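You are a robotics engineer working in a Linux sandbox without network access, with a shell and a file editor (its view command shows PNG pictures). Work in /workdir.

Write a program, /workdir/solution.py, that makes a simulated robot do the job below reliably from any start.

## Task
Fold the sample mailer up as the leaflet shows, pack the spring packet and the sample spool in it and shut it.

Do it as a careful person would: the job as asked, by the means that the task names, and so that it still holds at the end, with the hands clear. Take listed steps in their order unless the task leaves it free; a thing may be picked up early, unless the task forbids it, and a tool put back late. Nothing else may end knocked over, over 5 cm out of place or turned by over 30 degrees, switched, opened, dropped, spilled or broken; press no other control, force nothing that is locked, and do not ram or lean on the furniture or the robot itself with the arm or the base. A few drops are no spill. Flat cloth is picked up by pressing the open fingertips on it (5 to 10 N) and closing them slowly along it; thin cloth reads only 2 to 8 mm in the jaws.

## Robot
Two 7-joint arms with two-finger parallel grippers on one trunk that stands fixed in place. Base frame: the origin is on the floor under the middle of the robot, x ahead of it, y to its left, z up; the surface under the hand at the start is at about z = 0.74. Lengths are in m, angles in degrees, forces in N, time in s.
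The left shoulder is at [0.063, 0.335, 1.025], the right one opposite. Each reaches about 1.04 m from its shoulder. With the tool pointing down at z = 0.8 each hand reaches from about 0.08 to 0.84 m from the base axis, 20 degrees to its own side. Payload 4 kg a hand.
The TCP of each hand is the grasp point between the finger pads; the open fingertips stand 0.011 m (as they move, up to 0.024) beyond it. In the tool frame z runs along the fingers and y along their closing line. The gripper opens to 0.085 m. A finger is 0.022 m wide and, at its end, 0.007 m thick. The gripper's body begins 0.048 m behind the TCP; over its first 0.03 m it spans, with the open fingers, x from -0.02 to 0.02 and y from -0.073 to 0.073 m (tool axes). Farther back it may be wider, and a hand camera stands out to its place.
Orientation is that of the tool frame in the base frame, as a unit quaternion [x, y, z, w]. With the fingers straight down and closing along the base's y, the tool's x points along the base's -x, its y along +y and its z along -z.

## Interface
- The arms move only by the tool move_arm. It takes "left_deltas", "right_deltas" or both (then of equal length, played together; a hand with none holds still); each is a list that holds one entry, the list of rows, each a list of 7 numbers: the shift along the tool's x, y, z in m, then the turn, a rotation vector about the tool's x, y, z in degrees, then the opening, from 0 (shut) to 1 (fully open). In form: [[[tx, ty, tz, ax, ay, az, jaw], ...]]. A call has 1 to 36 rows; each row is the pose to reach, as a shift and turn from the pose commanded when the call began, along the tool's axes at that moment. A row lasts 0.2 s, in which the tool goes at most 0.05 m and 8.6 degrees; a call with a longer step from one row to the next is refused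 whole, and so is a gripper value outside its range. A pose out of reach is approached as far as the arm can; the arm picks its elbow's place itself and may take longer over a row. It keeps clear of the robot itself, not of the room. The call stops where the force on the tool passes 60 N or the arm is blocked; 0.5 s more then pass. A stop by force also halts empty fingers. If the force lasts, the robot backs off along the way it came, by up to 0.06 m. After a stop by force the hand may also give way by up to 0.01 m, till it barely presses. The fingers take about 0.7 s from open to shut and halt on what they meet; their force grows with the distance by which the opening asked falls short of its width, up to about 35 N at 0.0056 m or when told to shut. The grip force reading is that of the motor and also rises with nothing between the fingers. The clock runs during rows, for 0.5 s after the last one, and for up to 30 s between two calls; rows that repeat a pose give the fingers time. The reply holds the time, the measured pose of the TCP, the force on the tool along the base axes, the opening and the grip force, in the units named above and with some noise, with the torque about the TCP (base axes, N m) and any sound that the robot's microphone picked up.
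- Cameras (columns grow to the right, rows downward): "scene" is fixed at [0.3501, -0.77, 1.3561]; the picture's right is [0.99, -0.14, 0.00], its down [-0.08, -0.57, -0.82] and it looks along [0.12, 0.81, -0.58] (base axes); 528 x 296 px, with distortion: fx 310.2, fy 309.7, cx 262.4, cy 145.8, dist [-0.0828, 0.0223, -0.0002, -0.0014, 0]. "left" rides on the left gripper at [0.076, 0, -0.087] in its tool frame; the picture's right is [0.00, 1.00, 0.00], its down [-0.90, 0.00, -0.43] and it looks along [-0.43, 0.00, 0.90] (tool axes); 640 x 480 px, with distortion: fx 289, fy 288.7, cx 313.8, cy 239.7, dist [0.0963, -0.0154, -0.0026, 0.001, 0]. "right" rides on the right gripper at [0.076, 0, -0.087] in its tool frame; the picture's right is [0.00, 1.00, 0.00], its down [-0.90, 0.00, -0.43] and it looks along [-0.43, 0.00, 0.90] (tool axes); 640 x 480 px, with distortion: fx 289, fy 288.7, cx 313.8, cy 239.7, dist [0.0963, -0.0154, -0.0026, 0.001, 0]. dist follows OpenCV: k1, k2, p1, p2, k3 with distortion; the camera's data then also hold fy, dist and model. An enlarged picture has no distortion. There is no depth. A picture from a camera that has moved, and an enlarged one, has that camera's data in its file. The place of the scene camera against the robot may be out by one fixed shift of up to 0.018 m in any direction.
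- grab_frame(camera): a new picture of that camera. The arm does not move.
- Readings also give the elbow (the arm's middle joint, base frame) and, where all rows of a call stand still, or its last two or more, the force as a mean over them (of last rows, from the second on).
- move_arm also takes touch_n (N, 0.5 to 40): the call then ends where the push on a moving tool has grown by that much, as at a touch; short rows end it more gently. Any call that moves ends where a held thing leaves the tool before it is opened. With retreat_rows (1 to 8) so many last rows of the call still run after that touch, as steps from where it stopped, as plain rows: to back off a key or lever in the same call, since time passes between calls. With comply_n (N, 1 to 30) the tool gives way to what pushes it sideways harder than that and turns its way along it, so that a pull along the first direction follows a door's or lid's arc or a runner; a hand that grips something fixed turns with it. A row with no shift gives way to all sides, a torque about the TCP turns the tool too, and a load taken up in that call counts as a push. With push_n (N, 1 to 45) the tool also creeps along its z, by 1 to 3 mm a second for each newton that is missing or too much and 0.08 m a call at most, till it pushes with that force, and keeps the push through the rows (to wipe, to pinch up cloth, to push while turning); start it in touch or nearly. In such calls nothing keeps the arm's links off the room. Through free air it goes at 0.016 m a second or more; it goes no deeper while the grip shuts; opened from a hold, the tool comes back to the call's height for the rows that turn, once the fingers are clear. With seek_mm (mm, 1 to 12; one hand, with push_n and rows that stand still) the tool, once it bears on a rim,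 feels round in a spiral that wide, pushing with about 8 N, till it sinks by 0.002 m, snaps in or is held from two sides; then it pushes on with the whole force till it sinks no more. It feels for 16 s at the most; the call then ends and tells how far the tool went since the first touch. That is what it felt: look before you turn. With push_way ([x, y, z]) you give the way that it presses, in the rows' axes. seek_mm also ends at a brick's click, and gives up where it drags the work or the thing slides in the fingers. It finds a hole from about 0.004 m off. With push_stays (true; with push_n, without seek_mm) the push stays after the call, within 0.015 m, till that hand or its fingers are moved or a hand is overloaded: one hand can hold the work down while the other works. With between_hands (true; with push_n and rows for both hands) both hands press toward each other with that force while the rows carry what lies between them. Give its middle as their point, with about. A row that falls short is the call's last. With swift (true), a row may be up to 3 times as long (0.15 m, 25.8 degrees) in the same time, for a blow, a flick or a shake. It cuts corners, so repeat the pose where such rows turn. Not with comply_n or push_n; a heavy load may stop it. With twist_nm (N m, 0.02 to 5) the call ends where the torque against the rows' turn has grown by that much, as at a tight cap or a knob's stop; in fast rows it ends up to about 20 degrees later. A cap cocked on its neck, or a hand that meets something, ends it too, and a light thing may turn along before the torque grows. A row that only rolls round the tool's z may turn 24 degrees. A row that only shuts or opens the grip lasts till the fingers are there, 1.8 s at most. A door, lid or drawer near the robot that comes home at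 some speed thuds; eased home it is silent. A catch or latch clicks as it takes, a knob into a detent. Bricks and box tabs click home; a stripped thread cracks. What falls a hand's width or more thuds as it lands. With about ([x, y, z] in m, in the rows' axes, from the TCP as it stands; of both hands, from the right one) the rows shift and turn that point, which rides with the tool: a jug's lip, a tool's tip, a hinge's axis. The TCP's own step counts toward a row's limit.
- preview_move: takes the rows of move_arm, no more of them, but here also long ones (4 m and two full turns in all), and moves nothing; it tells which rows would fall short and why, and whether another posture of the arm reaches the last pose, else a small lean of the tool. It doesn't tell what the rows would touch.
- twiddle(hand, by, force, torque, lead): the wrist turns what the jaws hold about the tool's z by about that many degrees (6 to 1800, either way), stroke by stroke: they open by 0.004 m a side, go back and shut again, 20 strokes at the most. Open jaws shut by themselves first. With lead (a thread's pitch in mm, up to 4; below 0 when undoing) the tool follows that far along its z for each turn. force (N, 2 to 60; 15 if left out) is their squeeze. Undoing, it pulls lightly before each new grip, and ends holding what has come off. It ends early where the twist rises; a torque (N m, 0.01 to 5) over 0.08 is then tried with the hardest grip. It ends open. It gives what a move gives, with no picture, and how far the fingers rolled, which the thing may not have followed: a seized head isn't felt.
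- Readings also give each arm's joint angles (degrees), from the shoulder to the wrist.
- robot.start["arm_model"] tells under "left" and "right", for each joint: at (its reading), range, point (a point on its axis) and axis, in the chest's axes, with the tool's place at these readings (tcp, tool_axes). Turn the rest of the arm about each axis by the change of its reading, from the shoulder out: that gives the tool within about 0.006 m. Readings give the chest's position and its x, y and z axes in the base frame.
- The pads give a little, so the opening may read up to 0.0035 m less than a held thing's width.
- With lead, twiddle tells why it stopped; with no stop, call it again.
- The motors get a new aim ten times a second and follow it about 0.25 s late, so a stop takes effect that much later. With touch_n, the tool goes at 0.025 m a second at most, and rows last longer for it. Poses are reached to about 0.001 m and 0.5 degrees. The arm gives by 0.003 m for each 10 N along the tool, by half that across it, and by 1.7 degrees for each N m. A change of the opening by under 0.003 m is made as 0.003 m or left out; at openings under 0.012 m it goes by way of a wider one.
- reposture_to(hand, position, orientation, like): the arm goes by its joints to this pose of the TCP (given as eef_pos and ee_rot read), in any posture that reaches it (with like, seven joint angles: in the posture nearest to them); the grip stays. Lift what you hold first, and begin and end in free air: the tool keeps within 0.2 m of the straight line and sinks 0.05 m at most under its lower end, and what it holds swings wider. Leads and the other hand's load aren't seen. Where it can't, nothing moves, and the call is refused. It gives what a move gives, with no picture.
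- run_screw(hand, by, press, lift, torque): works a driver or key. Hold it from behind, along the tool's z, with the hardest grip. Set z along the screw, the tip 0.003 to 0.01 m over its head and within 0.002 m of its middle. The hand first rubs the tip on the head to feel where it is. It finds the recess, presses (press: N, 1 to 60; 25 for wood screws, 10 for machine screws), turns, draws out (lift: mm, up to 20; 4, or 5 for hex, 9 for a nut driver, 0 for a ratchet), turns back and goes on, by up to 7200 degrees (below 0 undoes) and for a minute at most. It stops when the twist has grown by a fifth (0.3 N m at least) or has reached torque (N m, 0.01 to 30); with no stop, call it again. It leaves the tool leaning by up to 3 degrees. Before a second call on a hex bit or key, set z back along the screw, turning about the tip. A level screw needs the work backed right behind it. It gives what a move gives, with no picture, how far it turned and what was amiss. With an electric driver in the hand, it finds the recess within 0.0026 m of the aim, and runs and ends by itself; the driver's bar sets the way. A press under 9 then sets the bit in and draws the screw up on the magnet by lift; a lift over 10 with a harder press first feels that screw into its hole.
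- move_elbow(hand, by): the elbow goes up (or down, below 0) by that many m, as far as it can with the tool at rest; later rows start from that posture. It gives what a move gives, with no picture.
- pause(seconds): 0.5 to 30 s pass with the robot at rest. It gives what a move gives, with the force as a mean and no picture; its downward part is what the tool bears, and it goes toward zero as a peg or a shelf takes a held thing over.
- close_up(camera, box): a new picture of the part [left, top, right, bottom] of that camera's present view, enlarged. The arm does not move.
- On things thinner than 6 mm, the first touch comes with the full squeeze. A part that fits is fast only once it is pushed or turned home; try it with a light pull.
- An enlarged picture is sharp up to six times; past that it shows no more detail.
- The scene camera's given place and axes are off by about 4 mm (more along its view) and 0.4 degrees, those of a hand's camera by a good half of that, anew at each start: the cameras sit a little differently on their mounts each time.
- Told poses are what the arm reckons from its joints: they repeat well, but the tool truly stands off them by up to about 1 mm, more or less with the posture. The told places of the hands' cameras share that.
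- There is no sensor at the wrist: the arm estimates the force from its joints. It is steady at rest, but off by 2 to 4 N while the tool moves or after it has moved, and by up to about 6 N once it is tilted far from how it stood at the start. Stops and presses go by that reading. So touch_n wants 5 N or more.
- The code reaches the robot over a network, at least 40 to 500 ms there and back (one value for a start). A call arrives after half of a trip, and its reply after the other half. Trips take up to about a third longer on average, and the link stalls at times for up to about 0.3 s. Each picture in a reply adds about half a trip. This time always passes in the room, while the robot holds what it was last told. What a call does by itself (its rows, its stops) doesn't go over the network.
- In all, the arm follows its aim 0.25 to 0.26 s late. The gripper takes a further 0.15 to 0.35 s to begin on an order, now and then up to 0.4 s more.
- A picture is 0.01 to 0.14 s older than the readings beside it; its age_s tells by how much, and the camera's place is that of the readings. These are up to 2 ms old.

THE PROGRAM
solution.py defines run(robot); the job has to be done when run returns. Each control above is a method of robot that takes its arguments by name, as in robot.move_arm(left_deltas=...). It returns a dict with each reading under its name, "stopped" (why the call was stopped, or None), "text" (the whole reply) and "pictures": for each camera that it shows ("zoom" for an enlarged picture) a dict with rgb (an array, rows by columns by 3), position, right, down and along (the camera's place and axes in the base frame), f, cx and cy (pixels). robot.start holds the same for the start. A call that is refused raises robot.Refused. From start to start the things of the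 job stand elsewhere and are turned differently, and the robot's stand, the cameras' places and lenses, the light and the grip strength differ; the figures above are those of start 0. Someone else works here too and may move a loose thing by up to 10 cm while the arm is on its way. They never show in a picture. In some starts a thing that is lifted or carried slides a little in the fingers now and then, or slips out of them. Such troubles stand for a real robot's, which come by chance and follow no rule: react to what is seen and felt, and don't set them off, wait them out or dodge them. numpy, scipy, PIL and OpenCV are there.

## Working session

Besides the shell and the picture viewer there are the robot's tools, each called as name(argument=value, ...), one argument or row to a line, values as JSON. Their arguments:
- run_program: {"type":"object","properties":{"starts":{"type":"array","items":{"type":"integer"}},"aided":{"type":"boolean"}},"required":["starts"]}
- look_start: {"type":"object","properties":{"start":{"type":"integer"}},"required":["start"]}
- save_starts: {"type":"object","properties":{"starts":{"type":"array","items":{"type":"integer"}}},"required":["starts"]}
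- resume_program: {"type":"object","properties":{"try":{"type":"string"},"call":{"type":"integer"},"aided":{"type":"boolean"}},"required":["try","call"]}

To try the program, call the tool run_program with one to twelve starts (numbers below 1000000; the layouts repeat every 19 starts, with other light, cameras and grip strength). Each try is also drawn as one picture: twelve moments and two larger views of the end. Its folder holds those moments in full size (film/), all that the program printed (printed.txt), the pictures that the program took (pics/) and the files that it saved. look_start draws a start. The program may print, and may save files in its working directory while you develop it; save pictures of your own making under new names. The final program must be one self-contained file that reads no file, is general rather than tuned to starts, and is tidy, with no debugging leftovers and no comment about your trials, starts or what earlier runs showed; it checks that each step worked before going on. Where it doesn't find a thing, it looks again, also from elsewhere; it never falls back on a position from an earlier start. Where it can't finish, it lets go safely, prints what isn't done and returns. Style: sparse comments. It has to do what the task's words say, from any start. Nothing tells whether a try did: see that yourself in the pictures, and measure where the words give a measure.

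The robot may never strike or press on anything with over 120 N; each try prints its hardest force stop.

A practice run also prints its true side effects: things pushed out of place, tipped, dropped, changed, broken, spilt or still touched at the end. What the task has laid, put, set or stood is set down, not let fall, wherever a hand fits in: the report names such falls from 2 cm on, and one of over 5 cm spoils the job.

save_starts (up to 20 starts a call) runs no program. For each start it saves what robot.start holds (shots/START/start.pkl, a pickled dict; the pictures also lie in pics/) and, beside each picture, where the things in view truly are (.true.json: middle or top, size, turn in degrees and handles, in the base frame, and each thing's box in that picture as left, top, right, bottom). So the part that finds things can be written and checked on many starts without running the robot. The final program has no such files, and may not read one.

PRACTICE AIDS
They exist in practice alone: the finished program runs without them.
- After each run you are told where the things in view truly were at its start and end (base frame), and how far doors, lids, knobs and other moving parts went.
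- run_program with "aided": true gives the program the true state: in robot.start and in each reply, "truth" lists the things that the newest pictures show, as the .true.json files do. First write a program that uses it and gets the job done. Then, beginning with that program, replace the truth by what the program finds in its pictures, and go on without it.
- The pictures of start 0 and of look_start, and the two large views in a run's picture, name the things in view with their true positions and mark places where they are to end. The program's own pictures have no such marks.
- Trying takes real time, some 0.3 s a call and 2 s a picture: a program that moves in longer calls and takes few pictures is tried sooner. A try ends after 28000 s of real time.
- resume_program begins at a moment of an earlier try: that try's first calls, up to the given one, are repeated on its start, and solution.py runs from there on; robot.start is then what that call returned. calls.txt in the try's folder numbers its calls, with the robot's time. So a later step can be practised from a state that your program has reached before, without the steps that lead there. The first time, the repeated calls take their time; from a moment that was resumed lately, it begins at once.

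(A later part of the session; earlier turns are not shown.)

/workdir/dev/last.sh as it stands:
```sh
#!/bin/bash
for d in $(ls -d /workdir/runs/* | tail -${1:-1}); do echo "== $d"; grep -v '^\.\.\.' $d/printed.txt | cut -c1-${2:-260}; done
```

```bash
cd /workdir; dev/last.sh 3 200 | head -230
```

```text
== /workdir/runs/033_start13
start t=20  off [0. 0. 0.]  FL -2 1 -1 FR 2 2 0 g 85.0 85.0
picked t=27  off [0. 0. 0.]  FL -2 2 0 FR 1 1 -1 g 85.0 41.2
picked t=40  off [-0.  -0.1 -0. ]  FL -2 2 -2 FR 0 0 -1 g 51.7 79.9
caged t=54  off [ 0.6  0.5 -0.2]  FL -5 0 5 FR 1 1 0 g 0.0 0.0
turned t=58  off [-92.  -11.3 -65.8]  FL -2 -1 0 FR 2 0 0 g 0.0 0.0
free t=61  off [0.2 0.2 0. ]  FL -1 1 -1 FR 0 0 -1 g 0.0 0.0
lifted t=76 F=24 off [-0.   0.5  0. ]  FL -2 2 0 FR 16 -6 47 g 0.0 56.0
over t=86 F=145 lfe=-23 rfe=-23 off [-0.   0.5  0. ]  FL -10 1 4 FR 16 -5 47 g 0.0 56.0
front t=89 F=84 lfe=-9 rfe=-9 off [-0.   0.5  0. ]  FL -1 0 -1 FR 16 -5 46 g 0.0 56.0
   ! 90.1 stopped in row 3 (right hand): the held thing left the tool; the commanded pose is now the measured one
tuck t=108 K=24 off [0.3 0.8 0. ]  FL -17 -4 43 FR 1 1 0 g 54.7 0.0
pinched t=114 K=90 off [0.3 0.8 0. ]  FL -16 -4 42 FR 3 -1 2 g 54.7 2.9
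   ! 115.9 stopped in row 4 (left hand): the held thing left the tool; the commanded pose is now the measured one
raised t=124 B=41 L=3 K=45 off [ 0.8 -0.2 -0.2]  FL -8 -3 37 FR -3 -1 -4 g 52.7 3.2
   ! 126.5 stopped in row 4 (left hand): the held thing left the tool; the commanded pose is now the measured one
over t=148 B=140 lbe=-9 rbe=-9 L=1 K=38 off [-4.9  0.5 -1.5]  FL -5 -6 25 FR 4 -1 6 g 73.3 0.0
back t=151 B=80 lbe=-1 rbe=-1 off [-4.9  0.5 -1.5]  FL -6 -6 25 FR 3 1 2 g 73.6 0.0
   ! 152.6 stopped in row 3 (left hand): the held thing left the tool; the commanded pose is now the measured one
walls t=158  off [0. 0. 0.]  FL -2 0 0 FR 1 -1 0 g 85.0 85.0
turned t=171 F=87 B=74 L=0 off [-0.2  0.2  0.8]  FL 0 0 -3 FR 3 1 1 g 2.9 0.0
ear t=180 B=84 rbe=160 off [-0.4  0.1  0.7]  FL 0 2 -3 FR 4 1 2 g 2.9 12.4
ear t=190 B=78 rfe=170 rbe=86 off [ 0.2 -0.4  0.2]  FL 0 1 -2 FR 2 2 2 g 3.2 12.4
under t=198 F=75 B=76 rfe=91 lO=2 rO=2 off [ 1.4 -0.6  0.9] tilt 13 FL -2 2 -1 FR 4 1 0 g 2.9 0.0
raised t=202 F=87 lO=1 rO=68 rT=7 rI=6 off [-0.8  1.2  1.2]  FL -3 0 0 FR 3 -1 1 g 3.2 0.0
flat t=206 rfe=93 rbe=97 rO=90 rT=60 rI=56 off [-0.3 -0.6 -0.3]  FL -4 -1 -2 FR 2 1 6 g 2.9 46.4
down t=210 rfe=91 rbe=89 rO=89 rT=44 rI=110 off [ 0.7 -0.4 -0.5]  FL -2 0 -3 FR 2 1 2 g 2.9 34.7
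seat t=214 B=78 rfe=90 rO=90 rT=50 rI=124 off [ 1.8 -3.  -1.2]  FL -1 -3 0 FR 0 3 -2 g 3.2 15.1
seat t=216 B=79 rT=57 rI=122 off [ 0.7 -2.6 -1. ]  FL -2 -2 1 FR 2 3 2 g 3.2 9.5
   ! 223.8 stopped in row 30 (right hand): the held thing left the tool; the commanded pose is now the measured one
seat t=227 B=81 rT=60 rI=120 off [ 1.  -4.  -1.9]  FL -5 -4 4 FR 3 5 1 g 3.2 10.1
seat t=229  off [ 1.  -3.9 -1.5]  FL -2 -4 0 FR 2 6 3 g 3.2 9.5
seat t=240 rT=58 off [ 0.7 -1.4 -1.3]  FL -2 -1 -1 FR 0 3 0 g 3.2 11.5
the tabs of a side wall did not click home
```

```bash
cd /workdir/dev; cat p_arms.py; cat aid.py; cat e10.py
```

```text
import re

import cv2
import numpy as np
from scipy.optimize import least_squares
from scipy.spatial.transform import Rotation as Rot

# Table frame: mm, x to the robot's right, y ahead, z up from the table top.
TABLE_AXES = np.array([[0., 1, 0], [-1, 0, 0], [0, 0, 1]])
TABLE_ORIGIN = np.array([0, 0, 0.74])
RIGHT, LEFT = 1, -1
NAME = {RIGHT: 'right', LEFT: 'left'}
FAST, MID, SLOW = 40, 14, 5


class Failed(Exception):
    pass


def turn(vector):
    return Rot.from_rotvec(vector, degrees=True).as_matrix()


def sin(a):
    return np.sin(np.radians(a))


def cos(a):
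    return np.cos(np.radians(a))


def wrap(a, period=360):
    return (a + period / 2) % period - period / 2


def tip_length(gap):
    return np.sqrt(57.5 ** 2 - (gap / 2 - 5.7) ** 2) - 34


def way(x, y, z, az=90, lean=(0, 0), gap=0, speed=FAST):
    """A waypoint: fingertip place, heading of the camera side, lean of the wrist, opening, mm a row."""
    return np.array([x, y, z, az, *lean, gap, speed], float)


def fork(*args, **kwargs):
    """A waypoint that places the tip of the finger on the tool's +y side."""
    w = way(*args, **kwargs)
    w[:3] -= tool_axes(w)[:, 1] * w[6] / 2
    return w


def mirrored(w):
    return w * [-1, 1, 1, -1, -1, 1, 1, 1] + [0, 0, 0, 180, 0, 0, 0, 0]


def tool_axes(w):
    return turn([-w[5], w[4], 0]) @ turn([0, 0, w[3]]) @ np.diag([1., -1, -1])


def tool_pose(w):
    axes = tool_axes(w)
    return TABLE_ORIGIN + TABLE_AXES @ (w[:3] - axes[:, 2] * tip_length(w[6])) / 1000, TABLE_AXES @ axes


def rows_between(a, b):
    (p, r), (q, s) = tool_pose(a), tool_pose(a + (b - a) / 50)
    length = max(50000 * np.linalg.norm(q - p), np.linalg.norm(b[:3] - a[:3]))
    angle = 50 * np.degrees(Rot.from_matrix(r.T @ s).magnitude())
    n = int(np.ceil(max(1, length / b[7], angle / 7.5, abs(b[6] - a[6]) / 20)))
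    return [a + (b - a) * k / n for k in range(1, n + 1)]


class Arms:
    def __init__(self, robot):
        self.robot = robot
        self.reply = robot.start
        self.aim, self.at, self.clicks = {}, {}, 0
        for hand in NAME:
            self.sync(hand, 90, self.gap(hand))

    def pose(self, hand):
        name = NAME[hand]
        return np.array(self.reply[name + '_eef_pos']), Rot.from_quat(self.reply[name + '_ee_rot']).as_matrix()

    def gap(self, hand):
        return float(np.clip(1000 * self.reply[NAME[hand] + '_finger_gap'], 0, 85))

    def force(self, hand):
        return TABLE_AXES.T @ self.reply[NAME[hand] + '_wrist_force']

    def tip(self, hand, gap=None):
        p, axes = self.pose(hand)
        return TABLE_AXES.T @ (1000 * (p - TABLE_ORIGIN) + axes[:, 2] * tip_length(self.gap(hand) if gap is None else gap))

    def sync(self, hand, az, gap):
        self.aim[hand] = self.pose(hand)
        axes = TABLE_AXES.T @ self.aim[hand][1]
        back = -axes[:, 2]
        flat = np.hypot(*back[:2]) + 1e-9
        lean = back[:2] / flat * np.degrees(np.arctan2(flat, back[2]))
        side = turn([lean[1], -lean[0], 0]) @ axes[:, 0]
        az += wrap(np.degrees(np.arctan2(side[1], side[0])) - az)
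        self.at[hand] = way(*self.tip(hand, gap), az, lean, gap)

    def wait(self, seconds):
        self.reply = self.robot.pause(seconds=seconds)

    def delta(self, hand, w):
        (p, r), (q, s) = self.aim[hand], tool_pose(w)
        return [*map(float, r.T @ (q - p)), *map(float, Rot.from_matrix(r.T @ s).as_rotvec(degrees=True)),
                float(np.clip(w[6] / 85, 0, 1))]

    def move(self, paths, **options):
        """Plays waypoint lists {hand: [...]} together; returns why it stopped early, or None."""
        rows = {hand: [r for a, b in zip([self.at[hand]] + path, path) for r in rows_between(a, b)]
                for hand, path in paths.items()}
        while rows:
            count = min(36, max(map(len, rows.values())))
            part = {hand: [r[min(k, len(r) - 1)] for k in range(count)] for hand, r in rows.items()}
            deltas = {NAME[hand] + '_deltas': [[self.delta(hand, w) for w in r]] for hand, r in part.items()}
            self.reply = self.robot.move_arm(**deltas, **options)
            why = self.reply['stopped']
            self.clicks += ' '.join(re.findall('heard:.*', self.reply['text'])).count('click')
            row = re.search(r'row (\d+)', why or '')
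            count = int(np.clip(int(row.group(1)), 1, count)) if row else count
            for hand, r in part.items():
                self.at[hand], self.aim[hand] = r[count - 1], tool_pose(r[count - 1])
            rows = {hand: r[count:] for hand, r in rows.items() if r[count:]}
            for hand, w in list(self.at.items()):
                if why or NAME[hand] + ' hand out of reach' in self.reply['text']:
                    self.sync(hand, w[3], w[6])
                    if why or hand in rows:
                        rows[hand] = rows_between(self.at[hand], np.r_[w[:7], FAST]) + rows.get(hand, [])
            if why and 'left the tool' not in why:
                return why
        return None

np.set_printoptions(precision=1, suppress=True, linewidth=200)
SHORT = {'front wall':'F','back wall':'B','left front ear':'lfe','right front ear':'rfe','left back ear':'lbe','right back ear':'rbe','left outer wall':'lO','left wall top':'lT','left inner wall':'lI','right outer wall':'rO','right wall top':'rT','right inner wall':'rI','lid':'L','left lid wing':'lW','right lid wing':'rW','tuck flap':'K'}
def things(r): return {t['name']: t for t in r.get('truth', [])}
def true_place(r):
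    th = things(r); m = th['sample mailer']; T = lambda p: complex(-p[1], p[0]) * 1000
    P, Q = [0], [T(m['centre'])]
    for k, v in {'front wall':-56.5j,'back wall':56.5j,'left outer wall':-93.3,'right outer wall':93.3}.items():
        if 'sample mailer '+k in th: P.append(v); Q.append(T(th['sample mailer '+k]['pivot']))
    for s, n in ((1,'right'),(-1,'left')):
        if abs(th.get(f'sample mailer {n} outer wall',{'now':9})['now']) < 2:
            for k, v in (('wall top',156.3),('inner wall',163.2)):
                if f'sample mailer {n} {k}' in th: P.append(s*v); Q.append(T(th[f'sample mailer {n} {k}']['pivot']))
    P, Q = np.array(P), np.array(Q); a = m['yaw'] + 90
    if len(P) > 3: a += np.clip(wrap(np.degrees(np.angle(((Q-Q.mean())*(P-P.mean()).conj()).sum())) - a), -.5, .5)
    c = Q.mean() - P.mean() * np.exp(1j*np.radians(a))
    return np.array([c.real, c.imag, wrap(a)])
class Spy:
    def __init__(self, robot): self.r = robot; self.start = robot.start; self.Refused = robot.Refused
    def __getattr__(self, n):
        def f(**k):
            out = getattr(self.r, n)(**k)
            odd = [l[:230] for l in out['text'].split('\n') if re.search('sound|reach|heard|stopped|limit|short|click|thud', l)]
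            if odd: print('   !', out.get('time'), *odd)
            return out
        return f
class Aid(Folder):
    was = {}
    def __init__(self, robot): super().__init__(Arms(Spy(robot)))
    count = 0
    def look(self, *hands):
        th = things(self.arms.reply); pics = []
        for h in hands:
            r = self.arms.robot.grab_frame(camera=NAME[h]); th.update(things(r)); pics.append(r['pictures'][NAME[h]])
        self.arms.reply['truth'] = list(th.values()); guess = self.place.copy()
        if 'sample mailer' in th: self.place = true_place(self.arms.reply)
        for n in WIDTH:
            if n in th: self.items[n] = (-1000 * th[n]['centre'][1], 1000 * th[n]['centre'][0], th[n]['yaw'] + 90)
        if hands:
            import pickle
            Aid.count += 1; pickle.dump(dict(pics=pics, truth=th, guess=guess, place=self.place, hands=hands, reply={k: v for k, v in self.arms.reply.items() if k != 'pictures'}), open('look_%02d.pkl' % Aid.count, 'wb'))
    def note(self, tag):
        L = self.arms.reply; th = things(L); I = lambda v: ' '.join(str(int(round(x))) for x in v)
        now = {v: th['sample mailer '+k]['now'] for k, v in SHORT.items() if 'sample mailer '+k in th}
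        new = {k: v for k, v in now.items() if abs(v - self.was.get(k, 0)) > 0.9}; self.was.update(new)
        s = ' '.join(f"{k}={v:.0f}" for k, v in new.items())
        lim = [(h, I(L[h + '_joint angles'])) for h in ('left', 'right') if (np.abs(L[h + '_joint angles']) > [168, 119, 168, 140, 168, 110, 168]).any()]
        print(f"{tag} t={L['time']:.0f}", s, *(('off', true_place(L) - self.place, 'tilt %d' % th['sample mailer']['tilt'] if th['sample mailer']['tilt'] else '') if 'sample mailer' in th else ()), 'FL', I(self.arms.force(LEFT)), 'FR', I(self.arms.force(RIGHT)), *lim, 'g %.1f %.1f' % (self.arms.gap(LEFT), self.arms.gap(RIGHT)))
    def begin(self):
        self.home(LEFT); self.home(RIGHT); self.look()
        x, y, _ = turn([0,0,self.place[2]]) @ [0,60,0] + self.place
        self.arms.move({RIGHT: [way(x, y-30, 330, 90, (0,-15), 85)]}); self.arms.robot.grab_frame(camera='right')
        self.arms.move({RIGHT: [way(250, 470, 200)]}); self.look(); self.note('seen %d' % len(things(self.arms.reply)))

    def peek(self, tag, span=230, z=50):
        c = self.arms.robot.start['pictures'].get('scene') if not hasattr(self, 'cam') and 'pictures' in self.arms.robot.start else getattr(self, 'cam', None)
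        self.cam = c = c or self.arms.robot.grab_frame(camera='scene')['pictures']['scene']
        d = TABLE_ORIGIN + TABLE_AXES @ [*self.place[:2], z] / 1000 - c['position']; k = c['f'] / (d @ c['along'])
        u, v, s = c['cx'] + k * d @ c['right'], c['cy'] + k * d @ c['down'], k * span / 1000
        r = self.arms.robot.close_up(camera='scene', box=[int(u - s), int(v - s * .7), int(u + s), int(v + s * .7)])
        self.arms.reply['truth'] = list({**things(self.arms.reply), **things(r)}.values()); self.note(tag)


def pad(): pass
def run(robot):
    S = Aid(robot)
    try:
        S.home(LEFT); S.home(RIGHT); S.survey(); S.note('start')
        S.park(PACKET); S.park(SPOOL); S.survey()
        S.turn_blank(); S.note('free'); S.survey_sideways()
        S.front_wall(); S.survey_sideways(); S.back_wall(); S.survey_sideways(); S.note('walls')
        S.turn_box(); S.first_side(); S.second_side(); S.leave_walls(); S.note('two'); S.look(LEFT, RIGHT)
        S.pack(SPOOL); S.pack(PACKET); S.look(LEFT, RIGHT); S.note('packed')
        S.wings(); S.view(); S.peek('wings', 230, 90)
        S.shut(); S.peek('shut'); S.survey()
    except Failed as e: print(e)
    print('...' + '\n' * 2500 + '.')
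```

```bash
cd /workdir/dev; cat p_fold.py
```

```text
HOME_JOINTS = [0, 20, 0, 100, 0, 60, 0]
OVERBEND = 148
PACKET, SPOOL = 'spring packet', 'sample spool'
WIDTH = {PACKET: 42, SPOOL: 52}
WORK = np.array([0., 500, 0])


class Folder:
    """Folding moves, written in the mailer's frame for the right hand and mirrored for the left."""

    def __init__(self, arms):
        self.arms = arms
        self.place = np.zeros(3)
        self.side = RIGHT
        self.items = {}

    def to_table(self, w):
        w = mirrored(w) if self.side == LEFT else w.copy()
        spin = turn([0, 0, self.place[2]])[:2, :2]
        w[:2], w[3], w[4:6] = self.place[:2] + spin @ w[:2], w[3] + self.place[2], spin @ w[4:6]
        return w

    def go(self, main=(), other=(), **options):
        paths = {hand: [self.to_table(w) for w in path] for hand, path in ((self.side, main), (-self.side, other)) if path}
        return self.arms.move(paths, **options)

    def note(self, tag):
        pass

    @staticmethod
    def press(x, y, az, lean, gap, depth, top=90, drag=(0, 0)):
        low = 3 + 11 * sin(np.hypot(*lean))
        return [way(x, y, top, az, lean, gap), way(x, y, low + 6, az, lean, gap),
                way(x + drag[0], y + drag[1], low - depth, az, lean, gap, 8)]

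    @staticmethod
    def edge_lift(hinge, out, length, az, depth=19):
        def arc(angle, inset, speed=SLOW):
            reach = length - inset
            return way(*(np.array(hinge) + np.array(out) * (11 + reach * cos(angle))),
                       reach * sin(angle) + 0.1 * max(inset, 0) - 0.4, az, speed=speed)
        above = arc(0, -8, FAST) + [0, 0, 14, 0, 0, 0, 0, 0]
        return ([above + [0, 0, 80, 0, 0, 0, 0, 0], above, arc(0, -8, 8)],
                [arc(0, depth), arc(25, depth), arc(45, depth - 6), arc(62, 7), arc(45, -12, MID), arc(3, -12, MID)])

    def front_wall(self):
        ready, lift = self.edge_lift((-30, -56.5), (0, -1), 63, 270)
        self.go(self.press(-30, 22, 90, (0, 22), 50, 26, drag=(4, -6)), ready)
        self.go(other=lift)
        self.note('lifted')
        self.go(other=[way(-30, y, z, 270, (0, -18), speed=v) for y, z, v in ((-132, 5, MID), (-110, 18, 8), (-72, 34, MID))]
                + [self.on_wall(-1, 120), self.on_wall(-1, OVERBEND, speed=8)])
        self.arms.wait(5)
        self.note('over')
        self.go(other=[self.on_wall(-1, a) for a in (120, 95, 70)] + [way(-30, -110, 85, 270, (0, -18))])
        self.note('front')

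    def back_wall(self):
        ready, lift = self.edge_lift((0, 229.2), (0, 1), 57, 90)
        self.go(ready)
        self.go(other=[way(0, 60, 110, 270, (0, -18), 50)] + self.press(0, 145, 270, (0, -28), 50, 24, 50, drag=(4, 6)))
        self.go(lift)
        self.note('tuck')
        self.go([way(0, 315, 45, 90), way(0, 262, 45, 180, gap=70), way(0, 262, 2, 180, gap=70, speed=MID),
                 way(0, 247, 4, 180, gap=70, speed=8), way(0, 232, 20, 180, gap=70, speed=8),
                 way(0, 229, 27, 180, gap=20), way(0, 229, 27, 180), way(0, 229, 27, 180)])
        self.note('pinched')
        self.go(other=[way(0, 145, 25, 270, (0, -28), 50, MID)] + self.press(0, 0, 270, (0, -15), 50, 18, 25))

        def swing(angle, gap=0, up=0):
            return way(0, 56.5 + 174.5 * cos(angle), 27 + up + 174.5 * sin(angle), 180, gap=gap, speed=25)
        self.go([swing(a) for a in (10, 20, 30, 40, 50, 60, 70, 80, 70, 60, 50, 42)])
        self.note('raised')
        self.go(other=[way(0, 0, 30, 270, (0, -15), 50, MID), way(0, 0, 75, 270, (0, -15), 50)] + self.press(-192, 0, 180, (-8, 0), 70, 20, 75))
        self.go([swing(42, 60), swing(42, 60, 40), way(0, 290, 185, 180, (0, 25)), way(-25, 280, 65, 180, (0, 55))]
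                + [self.on_wall(1, *k, speed=16) for k in ((28, 150, 55, 10), (50, 135, 55, 10), (70, 110, 50, 10), (90, 80, 45, 8), (120, 52, 30))]
                + [self.on_wall(1, OVERBEND, speed=8)])
        self.arms.wait(5)
        self.note('over')
        self.go([self.on_wall(1, 120, 52, 30), self.on_wall(1, 90, 70, 45, 10), self.on_wall(1, 50, 120, 55)])
        self.note('back')

    def ear(self, end):
        def at(x, y, gap=50, speed=FAST, z=20):
            return way(x, end * (y + gap / 2), z, 180, (40 + z, 0), gap, speed)
        self.go([at(170, 100, z=30), at(128, 100), at(128, 55, speed=10), at(116, 34, speed=8), at(92, 26, speed=8, z=24), at(68, 32, speed=8, z=31)] + [at(68, 52, 12, z=31)] * 3)
        self.note('ear')
        self.go([at(72, 34, z=31), at(120, 34, speed=MID, z=30), at(170, 34, z=30)])

    def turn_box(self):
        self.go([way(0, 300, 250, 180, (0, 40))],
                [self.front_hold(50, 55), self.front_hold(50)] + [self.front_hold()] * 3)
        begin, path = self.place.copy(), []
        for k in range(1, 13):
            self.place = begin + (WORK - begin) * k / 12
            path.append(self.to_table(self.front_hold()))
        self.arms.move({-self.side: path})
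        self.note('turned')

    def raise_side(self, hold):
        def at(x, y, z, lean, speed=MID):
            return way(x, y, z, 270, (lean, 0), 0, speed)
        self.go([at(255, -20, 60, 55, FAST), at(245, -20, 11, 55, FAST)], [hold(1)])
        self.go([at(208, -20, 9, 55)])
        self.note('under')
        self.go(other=[hold(0)])
        self.go([at(95 + s * cos(a) + 7 * sin(a), a / 5 - 20, s * sin(a) - 6 * cos(a), 50) for a, s in ((20, 112), (40, 112), (60, 105), (75, 100))])
        self.note('raised')
        self.look(self.side)

    def roll(self):
        def at(x, z, lean, gap, speed=4):
            return fork(x, -4, z, 270, (lean, -5), gap, speed)
        self.go([at(104, 94, 40, 50, 10), at(84, 91, 40, 50, 8), at(72, 79, 35, 50), at(69, 66, 30, 45), at(69, 56, 30, 45)])
        self.note('flat')
        self.go([at(62, 51, 25, 42), at(62, 40, 10, 35), at(68, 25, 0, 27), at(62, 10, 0, 33)])
        self.note('down')
        self.seat()

    def home(self, hand):
        position, axes = tool_pose(way(250 * hand, 450, 330, 90, (0, -15), 85))
        self.arms.reply = self.arms.robot.reposture_to(
            hand=NAME[hand], position=position.tolist(), orientation=Rot.from_matrix(axes).as_quat().tolist(), like=HOME_JOINTS)
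        self.arms.sync(hand, 90, self.arms.at[hand][6])

    def turn_blank(self):
        begin = self.place.copy()
        self.side = RIGHT if wrap(begin[2]) < 0 else LEFT
        goal = np.array([-45. * self.side, 435, -90 * self.side])

        def corner(place, sx, sy, out, z, az, speed):
            x, y, _ = turn([0, 0, place[2]]) @ [sx * (153 + out), sy * (64.5 + out), 0]
            return way(place[0] + x, place[1] + y, z, az + place[2], speed=speed)

        def reach(grip):
            return max(np.hypot(*(corner(begin, h * grip[0], h * grip[1], 0, 0, 0, 0)[:2] - [335 * h, 63])) for h in NAME)
        sx, sy = min(((1, self.side), (-1, self.side)), key=reach)
        middle = (begin[2] + goal[2]) / 2
        az = 90 + wrap(middle - 90, 180) - middle
        self.arms.move({h: [corner(begin, h * sx, h * sy, out, z, az, v) for out, z, v in ((12, 70, FAST), (12, 12, FAST), (12, -0.2, 6), (-0.5, -0.2, 4))] for h in NAME})
        self.note('caged')
        self.arms.move({h: [corner(begin + (goal - begin) * k / 16, h * sx, h * sy, -0.5, -0.2, az, 25) for k in range(1, 17)] for h in NAME})
        self.note('turned')
        self.arms.move({h: [corner(goal, h * sx, h * sy, out, z, az, v) for out, z, v in ((6, 0.5, 5), (6, 90, FAST))] + [way(200 * h, 435, 160, 90 - 45 * h)] for h in NAME})
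        self.place = goal

    def seat(self):
        def at(z, lean, gap):
            return way(min(90, 94.5 - gap / 2) - lean / 4, -8, z, 270, (lean, -5), gap, 2)

        def palm(z, gap):
            return way(89, 20, z, 270, (0, -30), gap, 5)
        self.arms.clicks = 0
        squeeze = [at(10, 0, 22)] * 2 + [at(10, 0, 15)] * 2 + [at(10, 0, 11)] * 3
        rock = [at(10, 0, 0)] * 2 + [at(12, 8, 0), at(9, 0, 0)]
        push = [at(16, 0, 16)] * 3 + [palm(18, 16), palm(3, 16)] + [palm(3, 11)] * 3 + [palm(-4, 11), palm(18, 11), at(10, 0, 11)]
        for attempt in (squeeze, rock, push, rock, push):
            self.go(attempt)
            self.note('seat')
            if self.arms.clicks >= 2:
                return
        raise Failed('the tabs of a side wall did not click home')

    def second_side(self):
        def hold(tilted):
            return way(-90 - 2 * tilted, -8, 9 + 2 * tilted, -90, (-9 * tilted, -5), 0, 8)
        self.side = -self.side
        self.go([mirrored(w) for w in [self.front_hold(30)] * 3 + [self.front_hold(30, 55)]] + [way(200, -90, 100, 90, (30, 0), 44), way(200, -110, 50, 180, (70, 0), 44)], [hold(0)])
        self.note('free')
        self.ear(-1)
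        self.ear(1)
        self.raise_side(hold)
        self.roll()

    def wing(self):
        def at(x, y, gap, speed=FAST):
            return way(x, y + gap / 2, 122, 180, (80, 0), gap, speed)
        self.go([at(175, 86, 44), at(122, 86, 44), at(122, 66, 44, 6), at(115, 40, 50, 8), at(88, 24, 55, 8), at(55, 28, 50, 8), at(50, 45, 26, 6)] + [at(52, 58, 0)] * 4)
        self.note('wing')
        self.go([at(58, 32, 50)] * 2 + [at(110, 32, 50, MID), at(170, 30, 44)])

    def wings(self):
        self.take_corner()
        self.tuck()
        self.wing()
        self.take_corner()
        self.note('one wing')
        self.go([self.corner(24)] * 3 + [self.corner(24, 90), way(190, 0, 122, 180, (80, 0), 44)])
        self.wing()

    def shut(self):
        def at(rise, bend, x=52, gap=None, speed=8):
            return self.astride(rise, bend, 35, 25, x, gap, speed)

        def push(z, speed=FAST):
            return way(-20, -30, z, 0, (-25, 0), 0, speed)
        self.go([way(170, 30, 240, 180, (50, 0), 60), at(98, 75, 160, speed=FAST), at(98, 75, speed=FAST), at(85, 75), at(70, 80), at(55, 85)])
        self.note('half')
        self.go(other=[mirrored(w) for w in [self.corner(14)] * 3 + [self.corner(14, 15), self.corner(14, 20) + [60, 0, 15, 0, 0, 0, 0, 0]]] + [way(-150, -60, 160, 0, (-45, 0))])
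        self.note('free')
        self.go([at(45, 100), at(36, 118), at(28, 118, speed=4), at(20, 110, speed=4)])
        self.note('in')
        self.go(other=[push(140), push(96, 8)])
        self.go([at(20, 110, gap=50), at(20, 110, 100, 50, MID), way(190, -20, 150, 180, (70, 0), 50)])
        self.note('held')
        self.go(other=[push(62, 4)])
        self.note('pressed')
        self.go(other=[push(90, 8), push(150), way(-190, -20, 170, 0, (-40, 0))])
        self.note('end')

    @staticmethod
    def corner(gap, back=0):
        return way(57 + back * 0.7, -59, 63 + back * 0.7, 180, (60, 0), gap, MID if back < 20 else FAST)

    def take_corner(self):
        self.go([self.corner(24, 90), self.corner(24, 35), self.corner(24)] + [self.corner(0)] * 3)
        self.side = -self.side

    def leave_wall(self):
        self.go([way(86, -8, 10, 270, (0, -5), 26)] * 3 + [way(86, -15, 90, 270, (0, -5), 26), way(170, -40, 120, 225, (40, 0), 26)])

    def tuck(self):
        def at(k, x=56, gap=None, speed=8):
            return self.astride(90, k, 22, 22, x, gap, speed)
        self.go([way(175, 20, 210, 150, (80, 0), 60), at(10, 150, 60, FAST) + [0, 15, 5, 0, 0, 0, 0, 0], at(10, 56, 60, FAST) + [0, 15, 5, 0, 0, 0, 0, 0]] + [at(k) for k in (40, 70, 100, 130, 160)] + [at(180, gap=0)] * 14)
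        self.note('tuck')
        self.go([at(180, gap=30)] * 2 + [at(180, 120, 30, MID), at(180, 175, 44, FAST)])

    @staticmethod
    def astride(rise, bend, on_lid, on_tuck, x, gap=None, speed=8):
        """Jaws from the side over the tuck's crease, one pad edge on the lid and one on the tuck."""
        lid, tuck = (np.array([-cos(a), sin(a)]) for a in (rise, rise - bend))
        crease = [57.5, 64.4] + 109.7 * lid
        a, b = crease - on_lid * lid, crease + on_tuck * tuck
        slope = np.degrees(np.arctan2(b[1] - a[1], a[0] - b[0] + 1e-6))
        y, z = (a + b) / 2 + 12 * np.array([sin(slope), cos(slope)])
        return way(x, y, z - 1, 180 - slope, (86, 0), np.linalg.norm(a - b) + 2 if gap is None else gap, speed)

    def first_side(self):
        self.ear(1)
        self.ear(-1)
        self.raise_side(lambda tilted: self.front_hold(up=28 * tilted))
        self.roll()

    @staticmethod
    def on_wall(end, angle, s=52, lean=18, off=5, speed=MID):
        return way(-25, end * (56.5 + s * cos(angle) + off * sin(angle)), 1.4 + s * sin(angle) - off * cos(angle),
                   225 - 45 * end, (0, end * lean), speed=speed)

    @staticmethod
    def front_hold(gap=0, back=0, up=0):
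        return way(-40 - 0.45 * back, -58.3, 33 + back + up, 180, (-25 - up / 10, -3), gap, 25)

    def survey(self):
        self.arms.move({h: [way(180 * h, 450, 330, 90, (0, -15), 85)] for h in NAME})
        self.look(LEFT, RIGHT)

    def survey_sideways(self):
        self.arms.move({h: [np.r_[self.arms.at[h][:2], 240, self.arms.at[h][3:7], FAST], way(140 * h, 435, 280, 90 - 90 * h, (0, 0), 85)] for h in NAME})
        self.look(LEFT, RIGHT)

    def pick(self, item, az, lean):
        x, y, heading = self.items[item]
        hand = RIGHT if x > 0 else LEFT
        az = 90 + (az - 90) * hand
        self.arms.move({hand: [way(x - 25 * cos(az), y - 25 * sin(az), 120, az, gap=85)]})
        self.look(hand)
        x, y, heading = self.items[item]
        az += wrap(heading - az, 180) if item == PACKET else 0

        def at(z, gap, speed=FAST):
            return way(x, y, z, az, (lean * cos(az), lean * sin(az)), gap, speed)
        self.arms.move({hand: [at(45, 80), at(4 + lean / 5, 80, MID)] + [at(4 + lean / 5, WIDTH[item] - 6)] * 3})
        self.note('picked')
        return hand

    def park(self, item):
        hand = self.pick(item, 90, 0)

        def at(z, gap, speed=FAST):
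            return way(450 * hand, 500, z, gap=gap, speed=speed)
        grip = self.arms.at[hand][6]
        self.arms.move({hand: [self.arms.at[hand] + [0, 0, 12, 0, 0, 0, 0, 0], at(16, grip, 25), at(4, grip, SLOW)]})
        self.arms.move({hand: [at(4, 80)] * 3 + [at(100, 80)]})

    def pack(self, item):
        self.side = hand = self.pick(item, 270, 10)
        grip = self.arms.at[hand][6]
        x = 59 - WIDTH[item] / 2

        def at(z, gap, speed=MID):
            return way(x - z / 6, 6, z, 270, (-11, -10), gap, speed)
        self.arms.move({hand: [self.arms.at[hand] + [0, 0, 10, 0, 0, 0, 0, 0], self.to_table(way(190, 0, 16, 270, (0, -10), grip, 25))]})
        self.go([way(175, 0, 80, 270, (0, -10), grip, 25), at(80, grip, 25), at(25, grip), at(13, grip, SLOW)])
        self.note('lowered')
        self.go([at(12, WIDTH[item] + 9)] * 4 + [at(90, WIDTH[item] + 9), way(200, -30, 130, 270, (10, -10), 85)])

    def view(self):
        self.go([way(170, 30, 240, 180, (40, 0), 85), way(100, 20, 250, 180, (25, 0), 85)])
        self.look(self.side)

    def leave_walls(self):
        path = [way(86, -8, 10, 270, (0, -5), 26)] * 3 + [way(86, -15, 90, 270, (0, -5), 26), way(170, -30, 190, 270, (20, -5), 85)]
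        self.go(path, [mirrored(w) for w in path])
```

```bash
cd /workdir; for s in 2 9 13; do echo == $s; grep -v '^$' runs/033_start$s/printed.txt | sed -n 6,22p | cut -c1-170; done; cat runs/033_start9/calls.txt | cut -c1-120 | head -70; ls runs/033_start9
```

```text
== 2
free t=57  off [0.8 1.  0. ]  FL 0 1 0 FR -1 0 1 g 0.0 0.0
lifted t=70 F=24 off [ 0.  -0.1 -0. ]  FL -13 -6 46 FR -1 -1 1 g 54.4 0.0
over t=79 F=144 lfe=-22 rfe=-22 off [ 0.4 -0.1  0. ]  FL -13 -6 46 FR 6 -2 6 g 54.4 0.0
front t=82 F=84 lfe=-8 rfe=-8 off [ 0.4 -0.1  0. ]  FL -12 -6 46 FR -1 -2 0 g 54.4 0.0
   ! 83.1 stopped in row 3 (left hand): the held thing left the tool; the commanded pose is now the measured one
tuck t=99 K=24 off [0.5 0.9 0.2]  FL 1 1 1 FR 14 -6 41 g 0.0 53.6
pinched t=106 K=90 off [-0.3  0.9  0.2]  FL -2 1 0 FR 13 -6 41 g 3.0 53.6
   ! 107.2 stopped in row 4 (right hand): the held thing left the tool; the commanded pose is now the measured one
raised t=115 B=40 L=4 K=46 off [-0.8 -0.2 -0.1]  FL 4 2 -2 FR 2 -6 37 g 3.0 52.5
   ! 116.6 stopped in row 5 (right hand): the held thing left the tool; the commanded pose is now the measured one
over t=136 B=141 lbe=-9 rbe=-9 L=1 K=39 off [4.2 2.3 1.9]  FL -3 2 6 FR 2 -7 28 g 0.0 72.9
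back t=139 B=80 lbe=-1 rbe=-1 off [4.2 2.3 1.9]  FL -1 -1 0 FR 2 -7 28 g 0.0 73.3
   ! 140.2 stopped in row 3 (right hand): the held thing left the tool; the commanded pose is now the measured one
walls t=145  off [0. 0. 0.]  FL 1 2 0 FR 0 1 1 g 85.0 84.7
turned t=156 F=87 B=75 L=0 off [ 0.9  0.4 -0.9]  FL 2 0 -1 FR -2 -2 2 g 0.0 3.0
ear t=164 B=86 lbe=164 off [ 0.1  0.6 -0.5]  FL 2 0 2 FR -2 -3 1 g 10.0 3.0
ear t=173 B=77 lfe=168 lbe=85 off [-0.2 -0.4 -0.2]  FL 1 0 0 FR -3 -4 1 g 12.6 3.3
== 9
free t=58  off [ 0.4  1.4 -0.4]  FL 1 0 -1 FR 2 0 -1 g 0.0 0.0
lifted t=71 F=24 off [-0.8 -0.  -0.1]  FL 1 -1 1 FR 16 -8 47 g 0.0 52.4
over t=81 F=145 lfe=-23 rfe=-23 off [-0.8  0.1 -0.1]  FL -7 0 5 FR 15 -8 46 g 0.0 52.4
front t=83 F=84 lfe=-9 rfe=-9 off [-0.8  0.2  0. ]  FL 0 -1 1 FR 15 -8 47 g 0.0 52.4
   ! 83.9 stopped in row 3 (right hand): the held thing left the tool; the commanded pose is now the measured one
tuck t=100 K=24 off [ 1.   1.5 -0.1]  FL -16 -6 43 FR 1 -1 0 g 52.4 0.0
pinched t=106 K=90 off [ 1.   1.5 -0.1]  FL -16 -5 43 FR 6 1 1 g 52.4 2.7
   ! 108.3 stopped in row 4 (left hand): the held thing left the tool; the commanded pose is now the measured one
raised t=117 B=40 L=4 K=46 off [ 0.6  0.  -0.2]  FL -5 -4 36 FR 0 2 0 g 52.4 3.0
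   ! 118.2 stopped in row 4 (left hand): the held thing left the tool; the commanded pose is now the measured one
over t=138 B=141 lbe=-10 rbe=-10 L=1 K=39 off [-2.2  2.1 -1.1]  FL -4 -6 27 FR 6 0 6 g 72.6 0.0
back t=142 B=81 lbe=-1 rbe=-1 off [-2.2  2.1 -1.1]  FL -4 -6 27 FR 0 -2 0 g 72.6 0.0
   ! 143.2 stopped in row 3 (left hand): the held thing left the tool; the commanded pose is now the measured one
walls t=149  off [0. 0. 0.]  FL 1 0 1 FR 1 0 0 g 85.0 85.0
turned t=160 F=87 B=76 off [-0.4 -0.2  0.6]  FL -1 0 1 FR 0 -1 2 g 2.7 0.0
ear t=168 B=85 rbe=159 L=0 off [-0.6  0.3  0.6]  FL -2 -2 1 FR 2 -3 0 g 2.7 12.5
ear t=177 B=78 rfe=171 rbe=84 off [ 0.2 -0.3  0.1]  FL -1 -1 2 FR 0 0 1 g 3.0 12.5
== 13
free t=61  off [0.2 0.2 0. ]  FL -1 1 -1 FR 0 0 -1 g 0.0 0.0
lifted t=76 F=24 off [-0.   0.5  0. ]  FL -2 2 0 FR 16 -6 47 g 0.0 56.0
over t=86 F=145 lfe=-23 rfe=-23 off [-0.   0.5  0. ]  FL -10 1 4 FR 16 -5 47 g 0.0 56.0
front t=89 F=84 lfe=-9 rfe=-9 off [-0.   0.5  0. ]  FL -1 0 -1 FR 16 -5 46 g 0.0 56.0
   ! 90.1 stopped in row 3 (right hand): the held thing left the tool; the commanded pose is now the measured one
tuck t=108 K=24 off [0.3 0.8 0. ]  FL -17 -4 43 FR 1 1 0 g 54.7 0.0
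pinched t=114 K=90 off [0.3 0.8 0. ]  FL -16 -4 42 FR 3 -1 2 g 54.7 2.9
   ! 115.9 stopped in row 4 (left hand): the held thing left the tool; the commanded pose is now the measured one
raised t=124 B=41 L=3 K=45 off [ 0.8 -0.2 -0.2]  FL -8 -3 37 FR -3 -1 -4 g 52.7 3.2
   ! 126.5 stopped in row 4 (left hand): the held thing left the tool; the commanded pose is now the measured one
over t=148 B=140 lbe=-9 rbe=-9 L=1 K=38 off [-4.9  0.5 -1.5]  FL -5 -6 25 FR 4 -1 6 g 73.3 0.0
back t=151 B=80 lbe=-1 rbe=-1 off [-4.9  0.5 -1.5]  FL -6 -6 25 FR 3 1 2 g 73.6 0.0
   ! 152.6 stopped in row 3 (left hand): the held thing left the tool; the commanded pose is now the measured one
walls t=158  off [0. 0. 0.]  FL -2 0 0 FR 1 -1 0 g 85.0 85.0
turned t=171 F=87 B=74 L=0 off [-0.2  0.2  0.8]  FL 0 0 -3 FR 3 1 1 g 2.9 0.0
ear t=180 B=84 rbe=160 off [-0.4  0.1  0.7]  FL 0 2 -3 FR 4 1 2 g 2.9 12.4
ear t=190 B=78 rfe=170 rbe=86 off [ 0.2 -0.4  0.2]  FL 0 1 -2 FR 2 2 2 g 3.2 12.4
1 8.8 s reposture_to
2 16.4 s reposture_to
3 18.2 s move_arm
4 18.3 s grab_frame
5 18.4 s grab_frame
6 21.2 s move_arm
7 21.3 s grab_frame
8 24.6 s move_arm
9 27.0 s move_arm
10 29.9 s move_arm
11 32.5 s move_arm
12 32.5 s grab_frame
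13 36.2 s move_arm
14 40.6 s move_arm
15 42.7 s move_arm
16 45.9 s move_arm
17 45.9 s grab_frame
18 46.1 s grab_frame
19 50.7 s move_arm
20 54.5 s move_arm
21 57.5 s move_arm
22 60.8 s move_arm
23 60.9 s grab_frame
24 61.0 s grab_frame
25 65.7 s move_arm
26 71.1 s move_arm
27 75.1 s move_arm
28 80.7 s pause
29 82.9 s move_arm
30 83.9 s move_arm
31 87.2 s move_arm
32 87.3 s grab_frame
33 87.5 s grab_frame
34 90.1 s move_arm
35 94.1 s move_arm
36 99.8 s move_arm
37 106.4 s move_arm
38 108.3 s move_arm
39 111.8 s move_arm
40 117.0 s move_arm
41 118.2 s move_arm
42 123.7 s move_arm
43 132.0 s move_arm
44 132.8 s move_arm
45 138.4 s pause
46 142.1 s move_arm
47 143.2 s move_arm
48 148.8 s move_arm
49 148.9 s grab_frame
50 149.0 s grab_frame
51 154.4 s move_arm
52 159.8 s move_arm
53 168.1 s move_arm
54 170.2 s move_arm
55 176.9 s move_arm
56 179.0 s move_arm
57 182.6 s move_arm
58 184.0 s move_arm
59 184.9 s move_arm
60 187.5 s move_arm
61 187.6 s grab_frame
62 191.4 s move_arm
63 195.1 s move_arm
64 198.6 s move_arm
65 200.4 s move_arm
66 207.2 s move_arm
67 210.4 s move_arm
68 212.7 s move_arm
69 220.9 s move_arm
70 223.1 s move_arm
calls.txt
film
film.png
look_01.pkl
look_02.pkl
look_03.pkl
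look_04.pkl
look_05.pkl
look_06.pkl
look_07.pkl
look_08.pkl
pics
printed.txt
solution.py
```

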